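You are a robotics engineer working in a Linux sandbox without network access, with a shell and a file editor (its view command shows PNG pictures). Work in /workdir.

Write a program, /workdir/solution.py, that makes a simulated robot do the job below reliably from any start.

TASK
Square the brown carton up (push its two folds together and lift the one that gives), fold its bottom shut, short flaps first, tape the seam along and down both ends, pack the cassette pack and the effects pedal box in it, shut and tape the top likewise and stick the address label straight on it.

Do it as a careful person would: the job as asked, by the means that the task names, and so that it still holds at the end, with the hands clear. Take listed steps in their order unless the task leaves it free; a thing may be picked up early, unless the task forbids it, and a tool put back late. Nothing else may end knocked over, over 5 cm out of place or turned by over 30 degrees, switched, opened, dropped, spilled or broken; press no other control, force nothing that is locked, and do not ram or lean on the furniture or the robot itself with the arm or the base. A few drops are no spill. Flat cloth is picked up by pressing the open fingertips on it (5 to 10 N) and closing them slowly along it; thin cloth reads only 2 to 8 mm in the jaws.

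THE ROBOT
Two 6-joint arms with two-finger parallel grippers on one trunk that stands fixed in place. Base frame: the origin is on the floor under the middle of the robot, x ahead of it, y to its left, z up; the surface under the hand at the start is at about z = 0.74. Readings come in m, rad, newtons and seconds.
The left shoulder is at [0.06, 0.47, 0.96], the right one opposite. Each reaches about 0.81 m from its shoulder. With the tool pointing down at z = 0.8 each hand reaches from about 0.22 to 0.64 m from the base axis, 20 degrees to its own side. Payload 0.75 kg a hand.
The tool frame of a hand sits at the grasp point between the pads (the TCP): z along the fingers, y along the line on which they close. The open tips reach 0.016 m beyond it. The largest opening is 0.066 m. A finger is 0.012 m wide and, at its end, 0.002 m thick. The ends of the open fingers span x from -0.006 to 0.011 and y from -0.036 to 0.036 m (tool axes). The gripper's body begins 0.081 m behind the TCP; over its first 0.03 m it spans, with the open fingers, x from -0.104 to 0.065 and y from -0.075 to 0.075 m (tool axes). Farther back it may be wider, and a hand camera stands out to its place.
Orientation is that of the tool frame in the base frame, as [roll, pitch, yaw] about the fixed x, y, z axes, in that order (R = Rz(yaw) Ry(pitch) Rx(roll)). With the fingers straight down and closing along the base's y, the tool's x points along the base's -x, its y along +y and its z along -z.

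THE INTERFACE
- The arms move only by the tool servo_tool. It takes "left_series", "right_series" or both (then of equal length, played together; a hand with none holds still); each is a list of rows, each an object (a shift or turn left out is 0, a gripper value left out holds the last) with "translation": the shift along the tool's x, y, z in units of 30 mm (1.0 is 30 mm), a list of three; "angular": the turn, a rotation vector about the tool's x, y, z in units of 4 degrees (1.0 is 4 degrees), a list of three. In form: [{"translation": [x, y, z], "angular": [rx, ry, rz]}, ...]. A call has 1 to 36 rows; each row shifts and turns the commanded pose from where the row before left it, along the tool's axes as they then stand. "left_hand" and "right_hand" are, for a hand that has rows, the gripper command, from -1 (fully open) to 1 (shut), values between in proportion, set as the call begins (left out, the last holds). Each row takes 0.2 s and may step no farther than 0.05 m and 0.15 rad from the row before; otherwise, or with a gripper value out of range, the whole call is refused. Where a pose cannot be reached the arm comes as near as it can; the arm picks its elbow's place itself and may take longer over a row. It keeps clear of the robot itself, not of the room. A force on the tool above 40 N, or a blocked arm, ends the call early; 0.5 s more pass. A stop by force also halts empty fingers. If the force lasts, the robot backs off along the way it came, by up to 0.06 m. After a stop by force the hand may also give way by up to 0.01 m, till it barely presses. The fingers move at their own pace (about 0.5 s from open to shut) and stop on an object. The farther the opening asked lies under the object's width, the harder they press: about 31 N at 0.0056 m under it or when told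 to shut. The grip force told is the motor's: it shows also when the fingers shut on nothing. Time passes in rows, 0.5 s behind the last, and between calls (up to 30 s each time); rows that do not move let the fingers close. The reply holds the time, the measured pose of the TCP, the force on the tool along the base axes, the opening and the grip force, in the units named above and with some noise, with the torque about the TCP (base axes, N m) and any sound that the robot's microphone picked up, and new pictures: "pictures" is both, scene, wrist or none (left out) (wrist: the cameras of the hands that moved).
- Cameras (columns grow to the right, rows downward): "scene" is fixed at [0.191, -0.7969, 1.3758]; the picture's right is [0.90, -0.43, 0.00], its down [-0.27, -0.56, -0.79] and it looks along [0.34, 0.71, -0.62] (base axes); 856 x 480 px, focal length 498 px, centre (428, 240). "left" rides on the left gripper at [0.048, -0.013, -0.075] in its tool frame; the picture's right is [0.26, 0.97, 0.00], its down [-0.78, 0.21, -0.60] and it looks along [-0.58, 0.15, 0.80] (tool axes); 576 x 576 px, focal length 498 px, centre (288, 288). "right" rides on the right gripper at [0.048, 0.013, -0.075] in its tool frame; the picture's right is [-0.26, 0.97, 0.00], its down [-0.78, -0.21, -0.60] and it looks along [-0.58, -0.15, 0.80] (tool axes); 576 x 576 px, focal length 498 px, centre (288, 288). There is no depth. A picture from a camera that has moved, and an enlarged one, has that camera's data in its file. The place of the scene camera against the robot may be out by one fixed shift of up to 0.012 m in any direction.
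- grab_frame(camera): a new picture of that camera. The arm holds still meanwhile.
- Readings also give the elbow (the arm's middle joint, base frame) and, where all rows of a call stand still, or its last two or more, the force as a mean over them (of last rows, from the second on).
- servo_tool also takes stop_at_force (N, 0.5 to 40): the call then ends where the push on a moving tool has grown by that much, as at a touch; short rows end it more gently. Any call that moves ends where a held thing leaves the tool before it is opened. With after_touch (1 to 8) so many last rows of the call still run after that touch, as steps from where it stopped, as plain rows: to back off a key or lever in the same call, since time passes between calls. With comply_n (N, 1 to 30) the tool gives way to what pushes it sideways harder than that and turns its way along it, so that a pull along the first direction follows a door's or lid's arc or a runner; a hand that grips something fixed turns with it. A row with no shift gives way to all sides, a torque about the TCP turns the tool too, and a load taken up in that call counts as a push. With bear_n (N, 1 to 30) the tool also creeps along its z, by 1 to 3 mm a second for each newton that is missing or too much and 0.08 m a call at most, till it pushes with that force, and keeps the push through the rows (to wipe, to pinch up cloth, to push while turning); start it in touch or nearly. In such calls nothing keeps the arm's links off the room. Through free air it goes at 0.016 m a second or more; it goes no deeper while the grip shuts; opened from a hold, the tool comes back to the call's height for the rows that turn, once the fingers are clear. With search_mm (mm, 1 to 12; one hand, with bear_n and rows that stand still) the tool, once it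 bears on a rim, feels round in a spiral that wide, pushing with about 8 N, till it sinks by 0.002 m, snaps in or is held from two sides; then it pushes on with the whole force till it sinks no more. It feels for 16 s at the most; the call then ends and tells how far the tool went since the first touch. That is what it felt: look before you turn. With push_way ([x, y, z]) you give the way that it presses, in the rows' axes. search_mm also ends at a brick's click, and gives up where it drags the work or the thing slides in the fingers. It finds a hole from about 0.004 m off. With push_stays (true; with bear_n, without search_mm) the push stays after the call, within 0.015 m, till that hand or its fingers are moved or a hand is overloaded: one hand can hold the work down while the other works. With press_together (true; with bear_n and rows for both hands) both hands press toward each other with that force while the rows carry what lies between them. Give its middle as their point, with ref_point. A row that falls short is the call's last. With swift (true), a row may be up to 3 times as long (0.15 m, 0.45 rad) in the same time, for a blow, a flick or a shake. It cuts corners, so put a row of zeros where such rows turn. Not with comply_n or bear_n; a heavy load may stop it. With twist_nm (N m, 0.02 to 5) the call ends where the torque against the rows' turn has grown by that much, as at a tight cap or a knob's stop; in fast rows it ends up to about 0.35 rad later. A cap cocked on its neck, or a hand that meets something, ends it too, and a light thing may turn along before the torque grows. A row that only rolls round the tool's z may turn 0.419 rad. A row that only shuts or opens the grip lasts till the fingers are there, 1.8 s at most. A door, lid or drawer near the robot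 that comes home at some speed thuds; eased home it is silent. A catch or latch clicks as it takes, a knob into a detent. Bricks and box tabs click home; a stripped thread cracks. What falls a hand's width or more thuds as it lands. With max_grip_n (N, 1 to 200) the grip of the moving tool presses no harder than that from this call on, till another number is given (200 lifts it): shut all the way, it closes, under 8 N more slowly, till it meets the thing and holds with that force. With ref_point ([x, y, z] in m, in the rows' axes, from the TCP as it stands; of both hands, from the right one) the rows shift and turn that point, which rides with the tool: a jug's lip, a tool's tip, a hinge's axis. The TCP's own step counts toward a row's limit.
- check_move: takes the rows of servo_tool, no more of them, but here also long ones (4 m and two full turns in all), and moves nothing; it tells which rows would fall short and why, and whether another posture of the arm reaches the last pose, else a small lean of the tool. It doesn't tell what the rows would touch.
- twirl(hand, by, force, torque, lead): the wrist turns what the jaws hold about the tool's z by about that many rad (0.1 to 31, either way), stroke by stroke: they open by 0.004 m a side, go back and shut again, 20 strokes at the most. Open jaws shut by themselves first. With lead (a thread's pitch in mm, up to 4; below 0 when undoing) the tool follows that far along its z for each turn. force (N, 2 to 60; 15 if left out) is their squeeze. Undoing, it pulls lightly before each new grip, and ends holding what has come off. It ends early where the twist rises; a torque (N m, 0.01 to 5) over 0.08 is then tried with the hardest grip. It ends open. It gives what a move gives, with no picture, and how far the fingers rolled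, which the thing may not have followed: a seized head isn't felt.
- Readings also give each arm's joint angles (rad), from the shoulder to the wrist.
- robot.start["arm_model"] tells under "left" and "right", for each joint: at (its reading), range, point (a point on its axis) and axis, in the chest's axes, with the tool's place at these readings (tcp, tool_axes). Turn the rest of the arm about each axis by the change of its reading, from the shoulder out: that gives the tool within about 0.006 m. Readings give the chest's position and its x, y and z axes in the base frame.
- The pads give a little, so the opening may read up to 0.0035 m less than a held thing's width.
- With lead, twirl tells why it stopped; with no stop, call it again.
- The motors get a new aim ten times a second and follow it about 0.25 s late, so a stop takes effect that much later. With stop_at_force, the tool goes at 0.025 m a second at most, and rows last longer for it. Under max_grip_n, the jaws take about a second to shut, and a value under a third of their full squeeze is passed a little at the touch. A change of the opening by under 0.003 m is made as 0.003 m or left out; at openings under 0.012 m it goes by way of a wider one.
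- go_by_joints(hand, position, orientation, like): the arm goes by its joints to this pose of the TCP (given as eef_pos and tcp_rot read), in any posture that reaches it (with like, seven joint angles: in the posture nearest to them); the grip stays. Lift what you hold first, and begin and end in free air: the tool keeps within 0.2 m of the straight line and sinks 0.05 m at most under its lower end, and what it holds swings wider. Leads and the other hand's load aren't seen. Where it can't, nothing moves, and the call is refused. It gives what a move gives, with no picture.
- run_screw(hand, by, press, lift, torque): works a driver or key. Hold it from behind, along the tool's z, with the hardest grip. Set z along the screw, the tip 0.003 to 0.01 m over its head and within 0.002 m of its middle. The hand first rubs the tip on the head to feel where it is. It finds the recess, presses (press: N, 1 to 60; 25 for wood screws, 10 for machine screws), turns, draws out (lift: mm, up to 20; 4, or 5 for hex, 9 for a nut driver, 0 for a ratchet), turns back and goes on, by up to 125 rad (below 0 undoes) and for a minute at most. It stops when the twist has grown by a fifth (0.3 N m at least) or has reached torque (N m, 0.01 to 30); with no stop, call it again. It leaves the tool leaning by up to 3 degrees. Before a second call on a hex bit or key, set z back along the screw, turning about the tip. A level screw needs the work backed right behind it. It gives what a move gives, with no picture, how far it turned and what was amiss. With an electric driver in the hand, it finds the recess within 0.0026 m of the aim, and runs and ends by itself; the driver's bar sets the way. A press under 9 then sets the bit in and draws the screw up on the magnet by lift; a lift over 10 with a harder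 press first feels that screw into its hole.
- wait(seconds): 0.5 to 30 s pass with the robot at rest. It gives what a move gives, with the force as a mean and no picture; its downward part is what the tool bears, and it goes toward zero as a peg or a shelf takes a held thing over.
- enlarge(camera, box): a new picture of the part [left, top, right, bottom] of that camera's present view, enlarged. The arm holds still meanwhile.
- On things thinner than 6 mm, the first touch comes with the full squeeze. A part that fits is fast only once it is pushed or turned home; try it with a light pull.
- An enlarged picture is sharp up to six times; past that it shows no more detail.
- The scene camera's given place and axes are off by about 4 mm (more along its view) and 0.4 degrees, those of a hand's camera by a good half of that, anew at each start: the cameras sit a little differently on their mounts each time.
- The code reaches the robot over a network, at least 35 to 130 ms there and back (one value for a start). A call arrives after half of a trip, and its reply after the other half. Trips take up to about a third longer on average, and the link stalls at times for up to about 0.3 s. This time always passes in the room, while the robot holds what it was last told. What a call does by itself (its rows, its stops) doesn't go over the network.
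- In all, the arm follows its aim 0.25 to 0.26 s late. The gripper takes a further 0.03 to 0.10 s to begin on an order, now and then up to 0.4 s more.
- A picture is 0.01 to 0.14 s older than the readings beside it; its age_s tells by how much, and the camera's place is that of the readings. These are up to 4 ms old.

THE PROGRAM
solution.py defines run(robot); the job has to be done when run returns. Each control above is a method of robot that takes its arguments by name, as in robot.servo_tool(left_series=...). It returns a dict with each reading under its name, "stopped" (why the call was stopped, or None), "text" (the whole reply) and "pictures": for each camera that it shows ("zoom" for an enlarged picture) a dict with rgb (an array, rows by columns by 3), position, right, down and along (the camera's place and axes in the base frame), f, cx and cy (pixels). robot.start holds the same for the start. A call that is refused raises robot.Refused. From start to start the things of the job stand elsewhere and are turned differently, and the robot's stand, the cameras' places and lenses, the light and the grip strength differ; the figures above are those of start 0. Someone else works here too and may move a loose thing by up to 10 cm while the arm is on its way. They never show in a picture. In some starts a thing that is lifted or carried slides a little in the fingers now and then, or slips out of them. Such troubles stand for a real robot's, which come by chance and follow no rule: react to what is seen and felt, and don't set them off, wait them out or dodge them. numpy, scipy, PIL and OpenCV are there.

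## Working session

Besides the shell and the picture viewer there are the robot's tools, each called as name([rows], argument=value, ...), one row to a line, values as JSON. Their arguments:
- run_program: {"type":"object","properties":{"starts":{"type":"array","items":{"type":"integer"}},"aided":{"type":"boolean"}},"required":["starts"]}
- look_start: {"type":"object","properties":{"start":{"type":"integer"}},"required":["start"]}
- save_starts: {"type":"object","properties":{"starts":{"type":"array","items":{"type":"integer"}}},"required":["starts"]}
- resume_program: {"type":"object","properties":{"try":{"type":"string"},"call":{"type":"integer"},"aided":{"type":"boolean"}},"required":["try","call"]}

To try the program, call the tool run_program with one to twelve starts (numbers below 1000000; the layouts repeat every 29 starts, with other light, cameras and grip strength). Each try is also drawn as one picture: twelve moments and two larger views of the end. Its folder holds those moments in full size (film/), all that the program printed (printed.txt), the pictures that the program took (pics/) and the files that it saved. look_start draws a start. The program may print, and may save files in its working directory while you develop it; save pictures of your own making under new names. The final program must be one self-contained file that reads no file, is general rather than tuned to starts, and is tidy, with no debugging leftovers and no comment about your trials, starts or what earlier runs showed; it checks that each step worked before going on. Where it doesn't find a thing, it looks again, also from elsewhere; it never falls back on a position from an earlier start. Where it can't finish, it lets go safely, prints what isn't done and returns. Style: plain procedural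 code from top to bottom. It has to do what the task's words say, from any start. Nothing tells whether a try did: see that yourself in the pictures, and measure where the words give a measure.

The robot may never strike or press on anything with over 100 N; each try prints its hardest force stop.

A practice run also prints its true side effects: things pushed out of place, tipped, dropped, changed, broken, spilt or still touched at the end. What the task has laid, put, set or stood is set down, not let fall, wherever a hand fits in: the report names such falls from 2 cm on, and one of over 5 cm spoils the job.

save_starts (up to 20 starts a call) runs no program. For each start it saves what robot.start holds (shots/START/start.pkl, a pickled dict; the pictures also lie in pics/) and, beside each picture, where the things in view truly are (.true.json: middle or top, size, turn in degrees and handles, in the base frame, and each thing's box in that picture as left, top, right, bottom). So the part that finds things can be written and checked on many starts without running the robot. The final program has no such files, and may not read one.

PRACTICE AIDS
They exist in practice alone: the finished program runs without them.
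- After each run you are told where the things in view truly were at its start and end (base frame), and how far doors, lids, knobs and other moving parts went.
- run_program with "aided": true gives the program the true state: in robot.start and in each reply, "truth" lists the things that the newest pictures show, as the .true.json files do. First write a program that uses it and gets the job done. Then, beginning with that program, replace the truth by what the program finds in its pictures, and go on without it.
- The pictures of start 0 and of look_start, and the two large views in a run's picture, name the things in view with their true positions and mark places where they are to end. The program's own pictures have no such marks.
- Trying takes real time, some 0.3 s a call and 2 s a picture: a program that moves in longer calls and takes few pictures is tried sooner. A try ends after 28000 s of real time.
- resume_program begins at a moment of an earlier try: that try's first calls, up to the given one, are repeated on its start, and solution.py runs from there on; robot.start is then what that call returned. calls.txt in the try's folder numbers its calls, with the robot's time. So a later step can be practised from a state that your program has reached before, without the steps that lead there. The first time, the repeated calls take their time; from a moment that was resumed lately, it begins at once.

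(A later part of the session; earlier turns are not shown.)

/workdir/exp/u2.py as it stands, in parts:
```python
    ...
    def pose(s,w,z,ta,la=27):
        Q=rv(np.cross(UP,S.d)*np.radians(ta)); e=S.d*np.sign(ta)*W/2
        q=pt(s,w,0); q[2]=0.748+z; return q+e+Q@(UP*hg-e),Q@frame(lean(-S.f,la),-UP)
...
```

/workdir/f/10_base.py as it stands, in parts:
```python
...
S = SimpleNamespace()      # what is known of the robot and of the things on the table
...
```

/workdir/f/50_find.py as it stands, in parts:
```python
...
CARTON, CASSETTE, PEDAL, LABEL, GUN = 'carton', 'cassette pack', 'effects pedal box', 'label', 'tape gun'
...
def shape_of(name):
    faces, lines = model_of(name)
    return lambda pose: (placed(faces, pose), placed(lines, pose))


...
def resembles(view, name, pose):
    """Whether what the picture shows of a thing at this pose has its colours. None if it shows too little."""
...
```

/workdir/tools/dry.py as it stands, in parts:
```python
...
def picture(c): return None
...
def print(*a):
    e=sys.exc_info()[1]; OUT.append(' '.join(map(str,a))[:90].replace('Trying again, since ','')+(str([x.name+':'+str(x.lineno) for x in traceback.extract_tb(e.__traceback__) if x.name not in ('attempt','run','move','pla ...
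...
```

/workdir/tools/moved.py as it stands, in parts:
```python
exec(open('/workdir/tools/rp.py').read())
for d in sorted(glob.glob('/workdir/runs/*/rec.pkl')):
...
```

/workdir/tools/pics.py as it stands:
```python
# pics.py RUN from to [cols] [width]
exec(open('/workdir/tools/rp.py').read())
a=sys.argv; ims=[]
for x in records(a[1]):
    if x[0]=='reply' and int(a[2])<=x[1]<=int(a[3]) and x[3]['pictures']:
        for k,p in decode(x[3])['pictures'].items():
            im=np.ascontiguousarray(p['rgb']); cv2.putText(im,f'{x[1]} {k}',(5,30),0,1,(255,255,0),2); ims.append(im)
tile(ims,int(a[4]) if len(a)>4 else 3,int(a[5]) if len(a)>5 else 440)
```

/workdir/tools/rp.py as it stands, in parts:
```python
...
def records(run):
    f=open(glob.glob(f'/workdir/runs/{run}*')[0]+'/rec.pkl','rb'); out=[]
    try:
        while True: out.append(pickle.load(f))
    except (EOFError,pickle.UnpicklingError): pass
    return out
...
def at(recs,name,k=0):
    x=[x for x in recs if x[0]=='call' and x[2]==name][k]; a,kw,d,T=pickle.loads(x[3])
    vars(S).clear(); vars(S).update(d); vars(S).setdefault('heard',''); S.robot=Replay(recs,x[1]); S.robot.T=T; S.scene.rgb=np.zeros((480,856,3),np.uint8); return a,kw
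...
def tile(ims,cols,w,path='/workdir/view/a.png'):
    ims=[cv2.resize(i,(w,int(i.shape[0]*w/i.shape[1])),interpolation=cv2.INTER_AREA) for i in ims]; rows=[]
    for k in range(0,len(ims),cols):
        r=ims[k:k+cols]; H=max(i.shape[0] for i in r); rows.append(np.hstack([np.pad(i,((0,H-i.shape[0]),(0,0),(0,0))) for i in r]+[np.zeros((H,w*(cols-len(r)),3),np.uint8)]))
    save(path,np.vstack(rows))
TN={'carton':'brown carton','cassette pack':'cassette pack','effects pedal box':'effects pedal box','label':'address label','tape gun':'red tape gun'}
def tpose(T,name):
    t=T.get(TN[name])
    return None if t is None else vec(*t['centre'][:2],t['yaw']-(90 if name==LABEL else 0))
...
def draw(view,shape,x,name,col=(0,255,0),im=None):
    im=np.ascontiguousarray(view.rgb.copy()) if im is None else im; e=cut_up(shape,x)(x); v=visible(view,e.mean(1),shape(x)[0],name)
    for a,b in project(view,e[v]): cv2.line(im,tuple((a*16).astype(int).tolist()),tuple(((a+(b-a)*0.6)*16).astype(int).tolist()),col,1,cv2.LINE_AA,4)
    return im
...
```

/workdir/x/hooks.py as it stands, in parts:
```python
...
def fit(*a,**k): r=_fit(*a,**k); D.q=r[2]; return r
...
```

View /workdir/view/a.png

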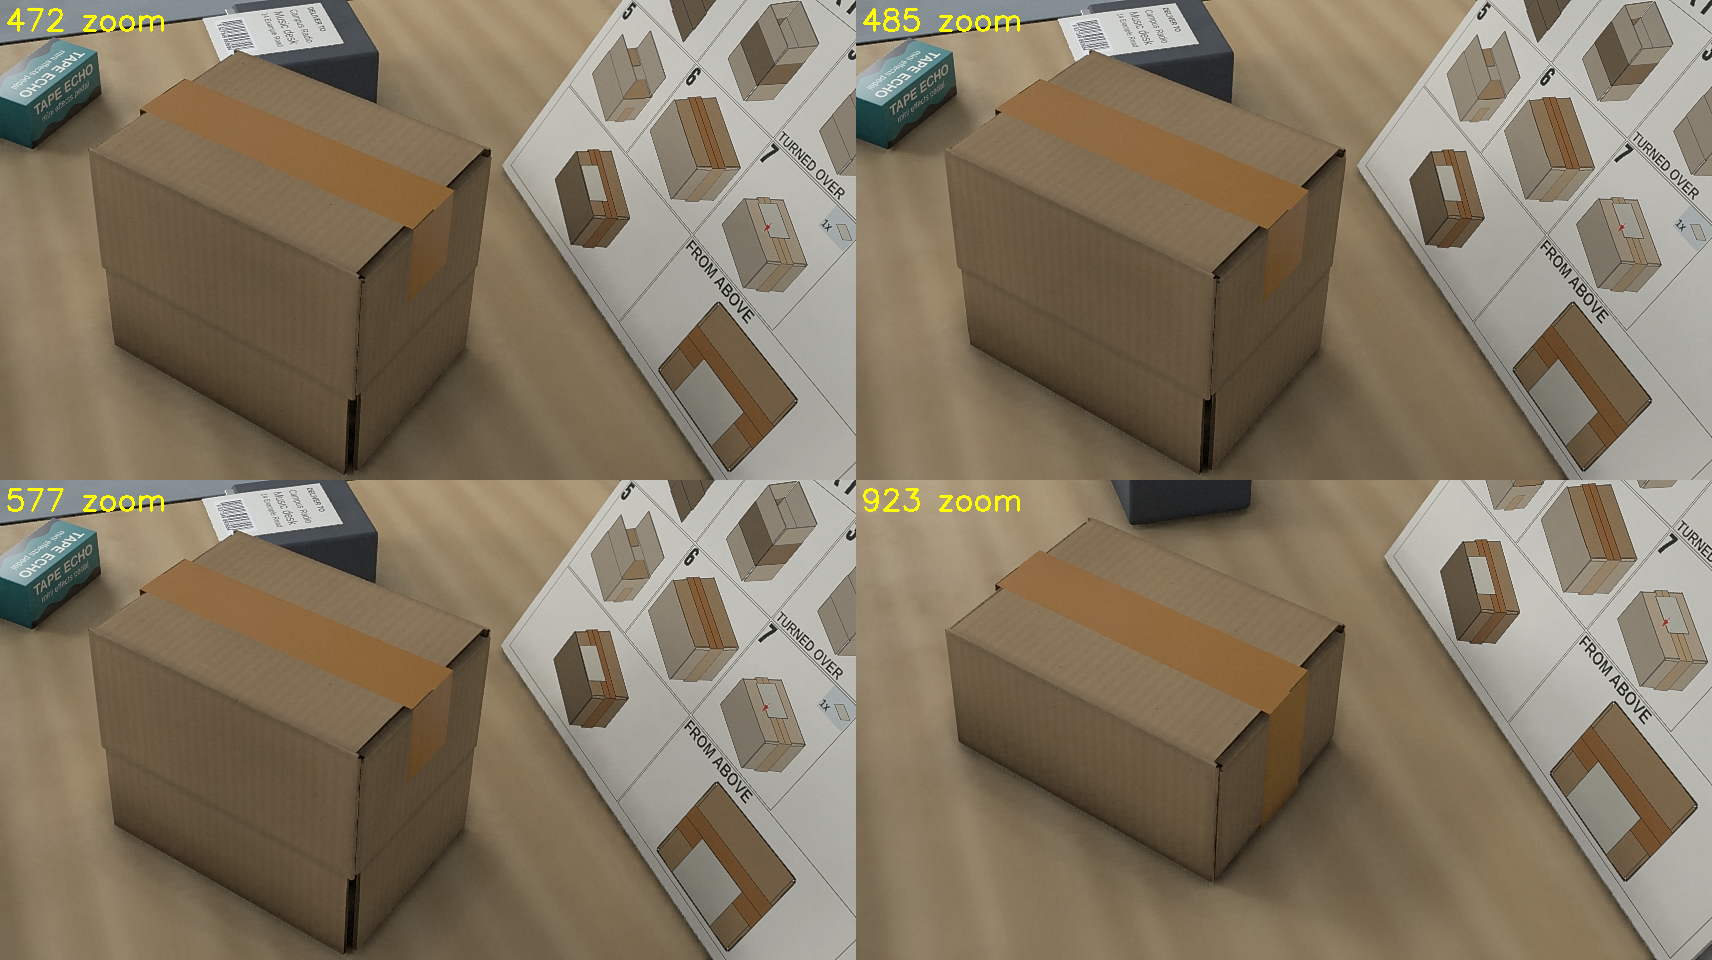

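```bash
cd /workdir; cat f/68_pack.py f/90_run.py; python3 tools/pics.py 127_start53 674 700 4 440
```

```text
# ---------------------------------------------------------------- turning over and packing

def turn_over():
    """Both hands clamp the carton by its ends and roll it onto its taped bottom."""
    make_room(work_zone())
    pose = look_at_carton()
    keys = flip_keys(pose, S.site)
    for h, above in ((RIGHT, UP * 0.08 - S.f * 0.05), (LEFT, UP * 0.1)):
        poses = [each[:2] for each in flip_poses(h, keys)]
        approach(h, moved(poses[0], above), *poses, grip_to=WIDE * (h == LEFT))
        move(h, poses[0], step=0.015)
    if has_moved(pose, look_at_carton()):
        raise Trouble('the carton is not where it was')
    keys = flip_keys(S.pose[CARTON], S.site)[1:]
    for h in HANDS:
        move(h, flip_poses(h, keys)[0], step=0.01)
        settle(h)
    steps = [4, 4, 6, 6] + [4] * 9 + [16, 4, 4]
    rows = [row for a, b, count in zip(keys, keys[1:], steps) for row in between([a, b], count)]
    play({h: flip_poses(h, rows[:-8]) for h in HANDS})
    play({h: flip_poses(h, rows[-8:]) for h in HANDS})
    S.rim = UPRIGHT
    note_carton(vec(*S.site, 0, 0, 0, 0, 0))
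    move(LEFT, moved(aim(LEFT), S.d * 0.005 + UP * 0.05), moved(aim(LEFT), S.d * 0.04 + UP * 0.17))
    shift(RIGHT, -S.f * 0.08 - S.d * 0.02 + UP * 0.2)
    for h in HANDS:
        park(h)
    look_at_carton()


def bring_near(name):
    """Moves one of the goods, from hand to hand if need be, to where the right hand can load it from."""
    zone = site_balls(S.pose[CARTON])
    for need in (0.02, -0.03, -0.05, -0.06):
        if loading_worth(name, S.pose[name]) > need:
            return
        margin, place = new_place(name, zone, loading_worth)
        if margin < 0.003:
            margin, place = max((margin, place), new_place(name, zone, handing_worth), key=lambda found: found[0])
        if margin < -0.008:
            break
        carry(name, place)
    raise Trouble(f'the {name} cannot be brought near the carton')


def pack(name):
    """The right hand sets one of the goods on the carton's floor."""
    look_again(name)
    slide_to(S.site)
    bring_near(name)
    pick(RIGHT, name, partial(loading_grip, name), WIDE, GOODS[name][1] - 0.0015,
         [loading_grip(name, S.pose[name], LOAD_LIFT), *loading_way(name)])
    move(RIGHT, loading_grip(name, S.pose[name], 0.03), loading_grip(name, S.pose[name], LOAD_LIFT))
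    look_at_carton()
    way = loading_way(name)
    move(RIGHT, way[0])
    settle(RIGHT)
    move(RIGHT, way[1], step=0.008)
    lower(RIGHT, way[2:])
    if where(RIGHT)[0][2] > way[-1][0][2] + 0.022:
        move(RIGHT, *way[1::-1], step=0.008)
        raise Trouble(f'the {name} did not go down to the floor')
    del S.held[RIGHT]
    take_up(RIGHT)
    move(RIGHT, aim(RIGHT), aim(RIGHT), grip=WIDE)
    move(RIGHT, moved(way[-1], UP * 0.04), moved(way[-1], UP * 0.19 + S.f * 0.005), step=0.012)
    park(RIGHT)
    look_at_carton()
    if not is_packed(name):
        locate(name)
        raise Trouble(f'the {name} is not in the carton')


# ---------------------------------------------------------------- the label

def take_label():
    """The left hand peels the label off its feeder."""
    look_again(LABEL)
    S.skew = label_skew()
    way = label_way if plans(LEFT, label_way(S.pose[LABEL], S.skew)) else peeling
    reach_for(LEFT, LABEL, lambda pose: way(pose, S.skew), 0.03)
    _, before, on, *peel, lifted = peeling(S.pose[LABEL], S.skew)
    move(LEFT, before, step=0.01)
    settle(LEFT)
    move(LEFT, on, step=0.005)
    grip(LEFT, 0)
    move(LEFT, *peel, step=0.005)
    move(LEFT, lifted)
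    if is_on_feeder():
        raise Trouble('the label is still on its feeder')
    look_at_carton()
    bring(LEFT, *(laying(*key, S.skew) for key in LAY))


def is_on_feeder():
    """Whether the scene camera shows the label on its feeder."""
    view = close_up(S.things[LABEL][0][0], 0.16)
    sheet = placed(grid(np.linspace(-0.05, 0.01, 7), np.linspace(-0.03, 0.03, 7), [FEEDER_TOP]), S.pose[LABEL])
    held = behind_balls(view.p, sheet, (where(LEFT)[0] - heading(S.pose[LABEL][2]) * 0.06)[None], 0.07)
    seen = sheet[visible(view, sheet, np.zeros((0, 4, 3)), LABEL) & ~held]
    return len(seen) > 10 and sample(colours(view)['white'], project(view, seen)).mean() > 0.5


def stick_label():
    """The left hand lays the label on, and the right one presses it down."""
    settle(LEFT)
    move(LEFT, *(laying(*key, S.skew) for key in LAY[1:]), step=0.005)
    approach(RIGHT, dabbing(-0.05, 0.06), dabbing(-0.045, 0), dabbing(0.05, 0), grip_to=0.04)
    dab(-0.045, False)
    move(LEFT, laying(0.043, 0.016, S.skew), grip=0.012)
    move(LEFT, laying(0.05, 0.018, S.skew), laying(0.11, 0.018, S.skew), step=0.004)
    move(LEFT, laying(0.17, 0.08, S.skew), step=0.012)
    park(LEFT)
    for s in (-0.02, 0.005, 0.028, 0.05):
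        dab(s)
    move(RIGHT, dabbing(0.05, 0.08))
    park(RIGHT)


def dab(s, lift=True):
    if S.force[RIGHT].any():
        shift(RIGHT, UP * 0.012, step=0.006)
    move(RIGHT, dabbing(s, 0.012), step=0.012)
    move(RIGHT, dabbing(s, 0), (*dabbing(s, 0), -UP * 8), step=0.005)
    if lift:
        move(RIGHT, dabbing(s, 0), dabbing(s, 0.012), step=0.006)


def label_on_carton():
    """The label's place along and across the carton's top, and its angle to the seam."""
    def shape(pose):
        return [part + UP * (S.rim + TOP - FEEDER_TOP) for part in shape_of(LABEL)(pose)]

    pose = look_at_carton()
    view, _ = sight_of(patch(np.linspace(-0.06, 0.06, 7), np.linspace(-0.07, 0, 5), [TOP]), UP)
    guesses = [vec(*on_carton(s, LABEL_SIDE, 0)[:2], pose[2] + by) for s in (-0.015, 0, 0.015) for by in (-10, 0, 10)]
    label, _, quality = best_fit([view], shape, guesses, (0.008, 0.008, 5), CARTON)
    sheet = placed(grid(np.linspace(-0.05, 0.05, 7), (-0.033, 0.033), [S.rim + TOP]), label)
    if quality < GOOD_FIT or sample(colours(view)['white'], project(view, sheet)).mean() < 0.3:
        raise Trouble('the label is not on the carton')
    middle = at_height(label, S.rim) - S.c
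    return middle @ S.d, middle @ S.f, label[2] - pose[2]


# ---------------------------------------------------------------- the job

def get_to_know_the_table():
    calibrate()
    survey()
    choose_site()


def open_carton():
    attempt(square_up)
    attempt(stand_up)


def shut_and_tape():
    fold_flaps()
    attempt(tape_seam, tries=3)


def pack_goods():
    attempt(turn_over)
    for name in GOODS:
        attempt(pack, name)


def label_carton():
    attempt(take_label)
    stick_label()
    if abs(label_on_carton()[2]) > 6:
        raise Trouble('the label is not straight')
    for h in HANDS:
        park(h)


def run(robot):
    steps = [('finding the things', get_to_know_the_table), ('squaring the carton up', open_carton),
             ('shutting and taping the bottom', shut_and_tape), ('packing the goods', pack_goods),
             ('shutting and taping the top', shut_and_tape), ('sticking the label on', label_carton)]
    wake(robot)
    for k, (_, step) in enumerate(steps):
        try:
            step()
        except Exception as trouble:
            print(f'Stopped, since {trouble}. Not done: {", ".join(name for name, _ in steps[k:])}.')
            return give_up()
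    print('The carton is packed, taped and labelled.')
```

View /workdir/view/a.png

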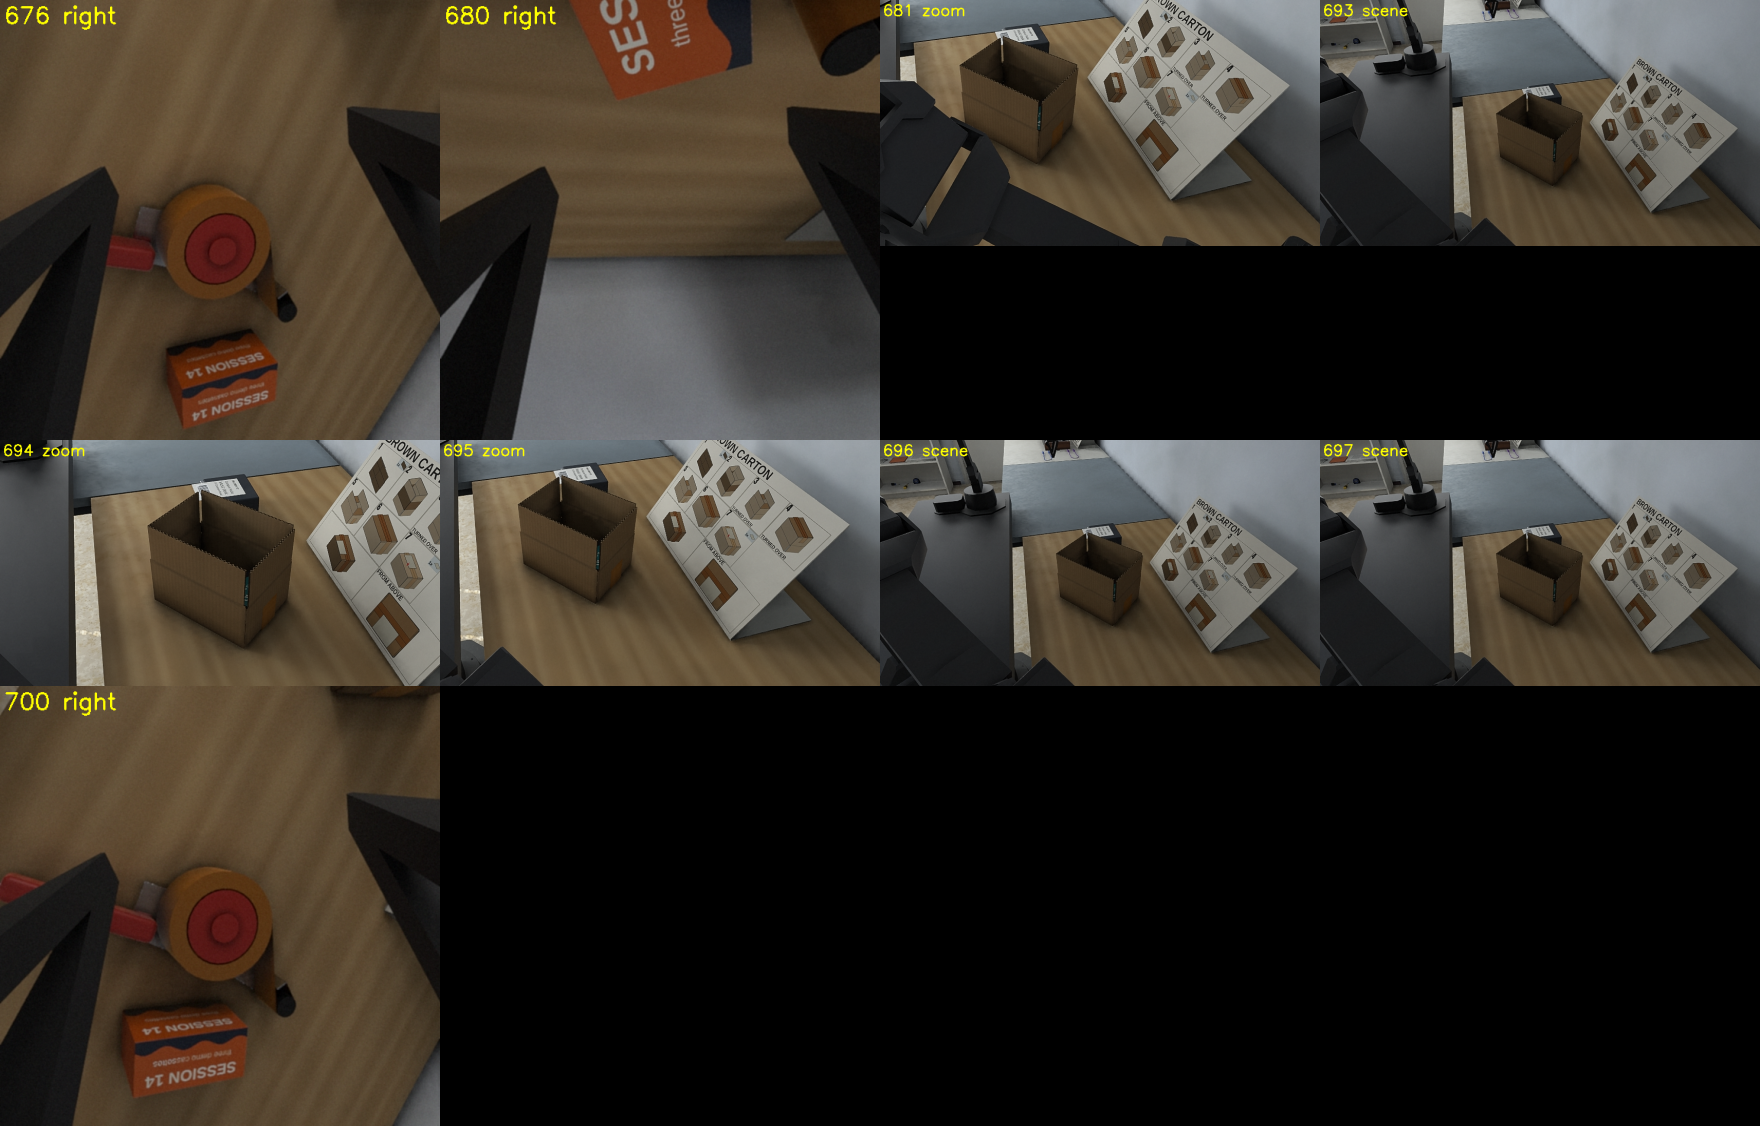

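```bash
cd /workdir; cat > /tmp/a.py <<'E'
exec(open('/workdir/tools/rp.py').read())
recs=records('127_start53')
ks=[x[1] for x in recs if x[0]=='call' and x[2]=='look_again']
at(recs,'look_again',ks.index(679)); before=S.pose[CASSETTE].copy(); v=picture(RIGHT); t=tpose(S.robot.T,CASSETTE); print(before,t)
x,s,q=fit([v],shape_of(CASSETTE),before,(0.006,0.006,4),CASSETTE); print(x,s,q,resembles(v,CASSETTE,x),resembles(v,CASSETTE,t))
print(fit([v],shape_of(CASSETTE),t,(0.006,0.006,4),CASSETTE))
tile([draw(v,shape_of(CASSETTE),p,CASSETTE) for p in (before,x,t)],3,576)
for r in recs:
    if r[0]=='reply' and 660<=r[1]<=700:
        for t in r[3].get('truth',[]):
            if t['name']=='cassette pack': print(r[1],r[2],t['centre'],t['yaw'],r[3]['time_s'])
E
python3 /tmp/a.py; grep -n "def grips_on" -B3 -A22 f/58_places.py; grep -n "def loading_grip" -B25 -A22 f/55_poses.py; grep -n "place \|> carry" runs/127_start53/log.txt | cut -c1-120
```

```text
[   0.556   -0.713 -151.23 ] [   0.535   -0.708 -151.   ]
[   0.549   -0.708 -149.816] 3.97188216295617 0.5218199589833792 None None
(array([   0.535,   -0.708, -151.   ]), 0, 0)
151-    return pose if found > margin(start) + 0.002 else start
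152-
153-
154:def grips_on(name, pose, hands=HANDS):
155-    """The ways to take hold of one of the goods, best first: (worth, hand, turn, slant, cant)."""
156-    leans, found = [*product((0, 14, 28, 42, 55), [0]), *product((0, 28, 52), (5, -5, 9, -9, 14, -14))], []
157-    for (slant, cant), h, by in product(leans, hands, (0, 180)):
158-        poses = [carrying(name, pose, z, by, slant, cant) for z in (0, 0.07)]
159-        if all(postures(h, *each) for each in poses):
160-            value = min(worth([(h, WIDE, poses)], [name]), 0.12) - slant / 1000 - abs(cant) / 250 - cant ** 2 / 1500
161-            found.append((value, h, by, slant, cant))
162-    return sorted((each for each in found if each[0] > -0.2), reverse=True)
163-
164-
165-def carrying_way(name, end, grips):
166-    """The best way to move one of the goods: (worth, hand, the hand's pose at the thing, its poses on the way)."""
167-    best, start = (-1,), S.pose[name]
168-    for (value, h, by, slant, cant), by_then in product(grips, (0, 180)):
169-        pose_at = partial(carrying, name, by=by, slant=slant, cant=cant)
170-        poses = [pose_at(start, 0), pose_at(start, 0.07),
171-                 *(carrying(name, end, z + shallower(cant), by_then, slant) for z in (0.07, 0))]
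172-        cost = abs(wrap(end[2] + by_then - start[2] - by)) / 5000 + (grips[0][0] - value) / 2 + max(-value, 0) / 2
173-        if 0.12 - cost > best[0] and all(postures(h, *pose) for pose in poses[2:]):
174-            value = min(0.12, worth([(h, WIDE, poses[2:])], [name]), worth([(h, WIDE, poses)], S.things) + 0.06)
175-            if value > -0.04 and value - cost > best[0]:
176-                best = value - cost, h, pose_at, poses
143-        R = frame(-d * cos(6 * across[2]) - across * sin(6 * across[2]), across)
144-    else:
145-        side = unit(UP - np.cross(d, UP))
146-        R = frame(d * cos(33) - side * sin(33), np.cross(d, side) * -np.sign(np.cross(d, side)[2]))
147-    return (*poised(middle - SIDE[h] * d * (END + gap + 0.001), R, x=0.001), SIDE[h] * d * force)
148-
149-
150-def flip_keys(pose, site):
151-    """The middle (x, y, z), yaw, roll, gap and force of the clamp that turns the carton over."""
152-    here, there, yaw = pose[:2], site[:2], pose[2] + wrap(site[2] - pose[2])
153-    return [*((*here, 0.848, pose[2], 0, gap, force) for gap, force in ((0.03, 0), (0.012, 0), (0, 0), (0, 10))),
154-            (*here, 0.88, pose[2], 0, 0, 10), *((*there, 0.91, yaw, roll, 0, 10) for roll in range(0, -181, -20)),
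155-            *((*there, 0.8105, yaw, -180, gap, force) for gap, force in ((0, 10), (0, 0), (0.02, 0)))]
156-
157-
158-def flip_poses(h, keys):
159-    return [clamping(h, vec(key[:3]), *key[3:]) for key in keys]
160-
161-
162-LOAD_GRIP, LOAD_LIFT = {PEDAL: 0.047, CASSETTE: 0.066}, 0.225
163-LOAD_WAY = {PEDAL: [(-0.055, 0.19, 19, 15), (-0.062, 0.04, 19, 15), (-0.062, 0.012, 19, 27), (-0.062, 0.001, 19, 27)],
164-            CASSETTE: [(0.008, 0.19, 0, 15), (0.008, 0.03, 0, 15), (0.008, 0.006, 0, 27), (-0.003, 0.006, 0, 27),
165-                       (-0.003, -0.001, 0, 27)]}
166-
167-
168:def loading_grip(name, pose, z=0.0):
169-    """The right hand on one of the goods. It leans toward the robot, and more so high up."""
170-    u = heading(pose[2]) * np.sign(heading(pose[2]) @ S.f)
171-    return at_height(pose, TABLE + LOAD_GRIP[name] + z) + u * 0.02, frame(lean(-u, 27 + 20 * (z > 0.1)), -UP)
172-
173-
174-def loading(name, s, z, tilt, slant):
175-    """One of the goods over the carton's floor, tilted about a lower edge so that the hand fits in."""
176-    edge = at_height(on_carton(s, 0.035, 0), FLOOR + z) + S.d * np.sign(tilt) * GOODS[name][1] / 2
177-    level = at_height(on_carton(s, 0.035, 0), FLOOR + z + LOAD_GRIP[name]), frame(lean(-S.f, slant), -UP)
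178-    return turned(level, edge, -S.f, tilt)
179-
180-
181-def loading_way(name):
182-    return [loading(name, *key) for key in LOAD_WAY[name]]
183-
184-
185-def carrying(name, pose, z, by, slant, cant=0.0):
186-    """A hand on the top of one of the goods, leaning along it and across it. A far lean has the camera below."""
187-    u = heading(pose[2] + by)
188-    p = at_height(pose, TABLE + GOODS[name][2] - 0.015 + shallower(cant) + z) + u * 0.045 * sin(slant) ** 2
189-    return p + np.cross(u, UP) * 0.01 * sin(cant), turn(u, cant) @ frame(lean(u, slant), u * np.sign(slant - 30))
190-
14:[132]       place eff None 29 [ 0.308  0.173 46.016]
15:[132]       place cas None 28 [  0.39    0.181 -75.494]
16:[132]    > carry effects pedal box
19:[157]       place cas None 14 [ 0.554 -0.712 29.519]
20:[157]    > carry cassette pack
116:[605]       place eff loading_worth 19 [ 0.292  0.121 64.651]
117:[605]    > carry effects pedal boxTraceback (most recent call last):
  File "/tmp/a.py", line 11, in <module>
    if t['name']=='cassette pack': print(r[1],r[2],t['centre'],t['yaw'],r[3]['time_s'])
                                                                        ~~~~^^^^^^^^^^
KeyError: 'time_s'
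```

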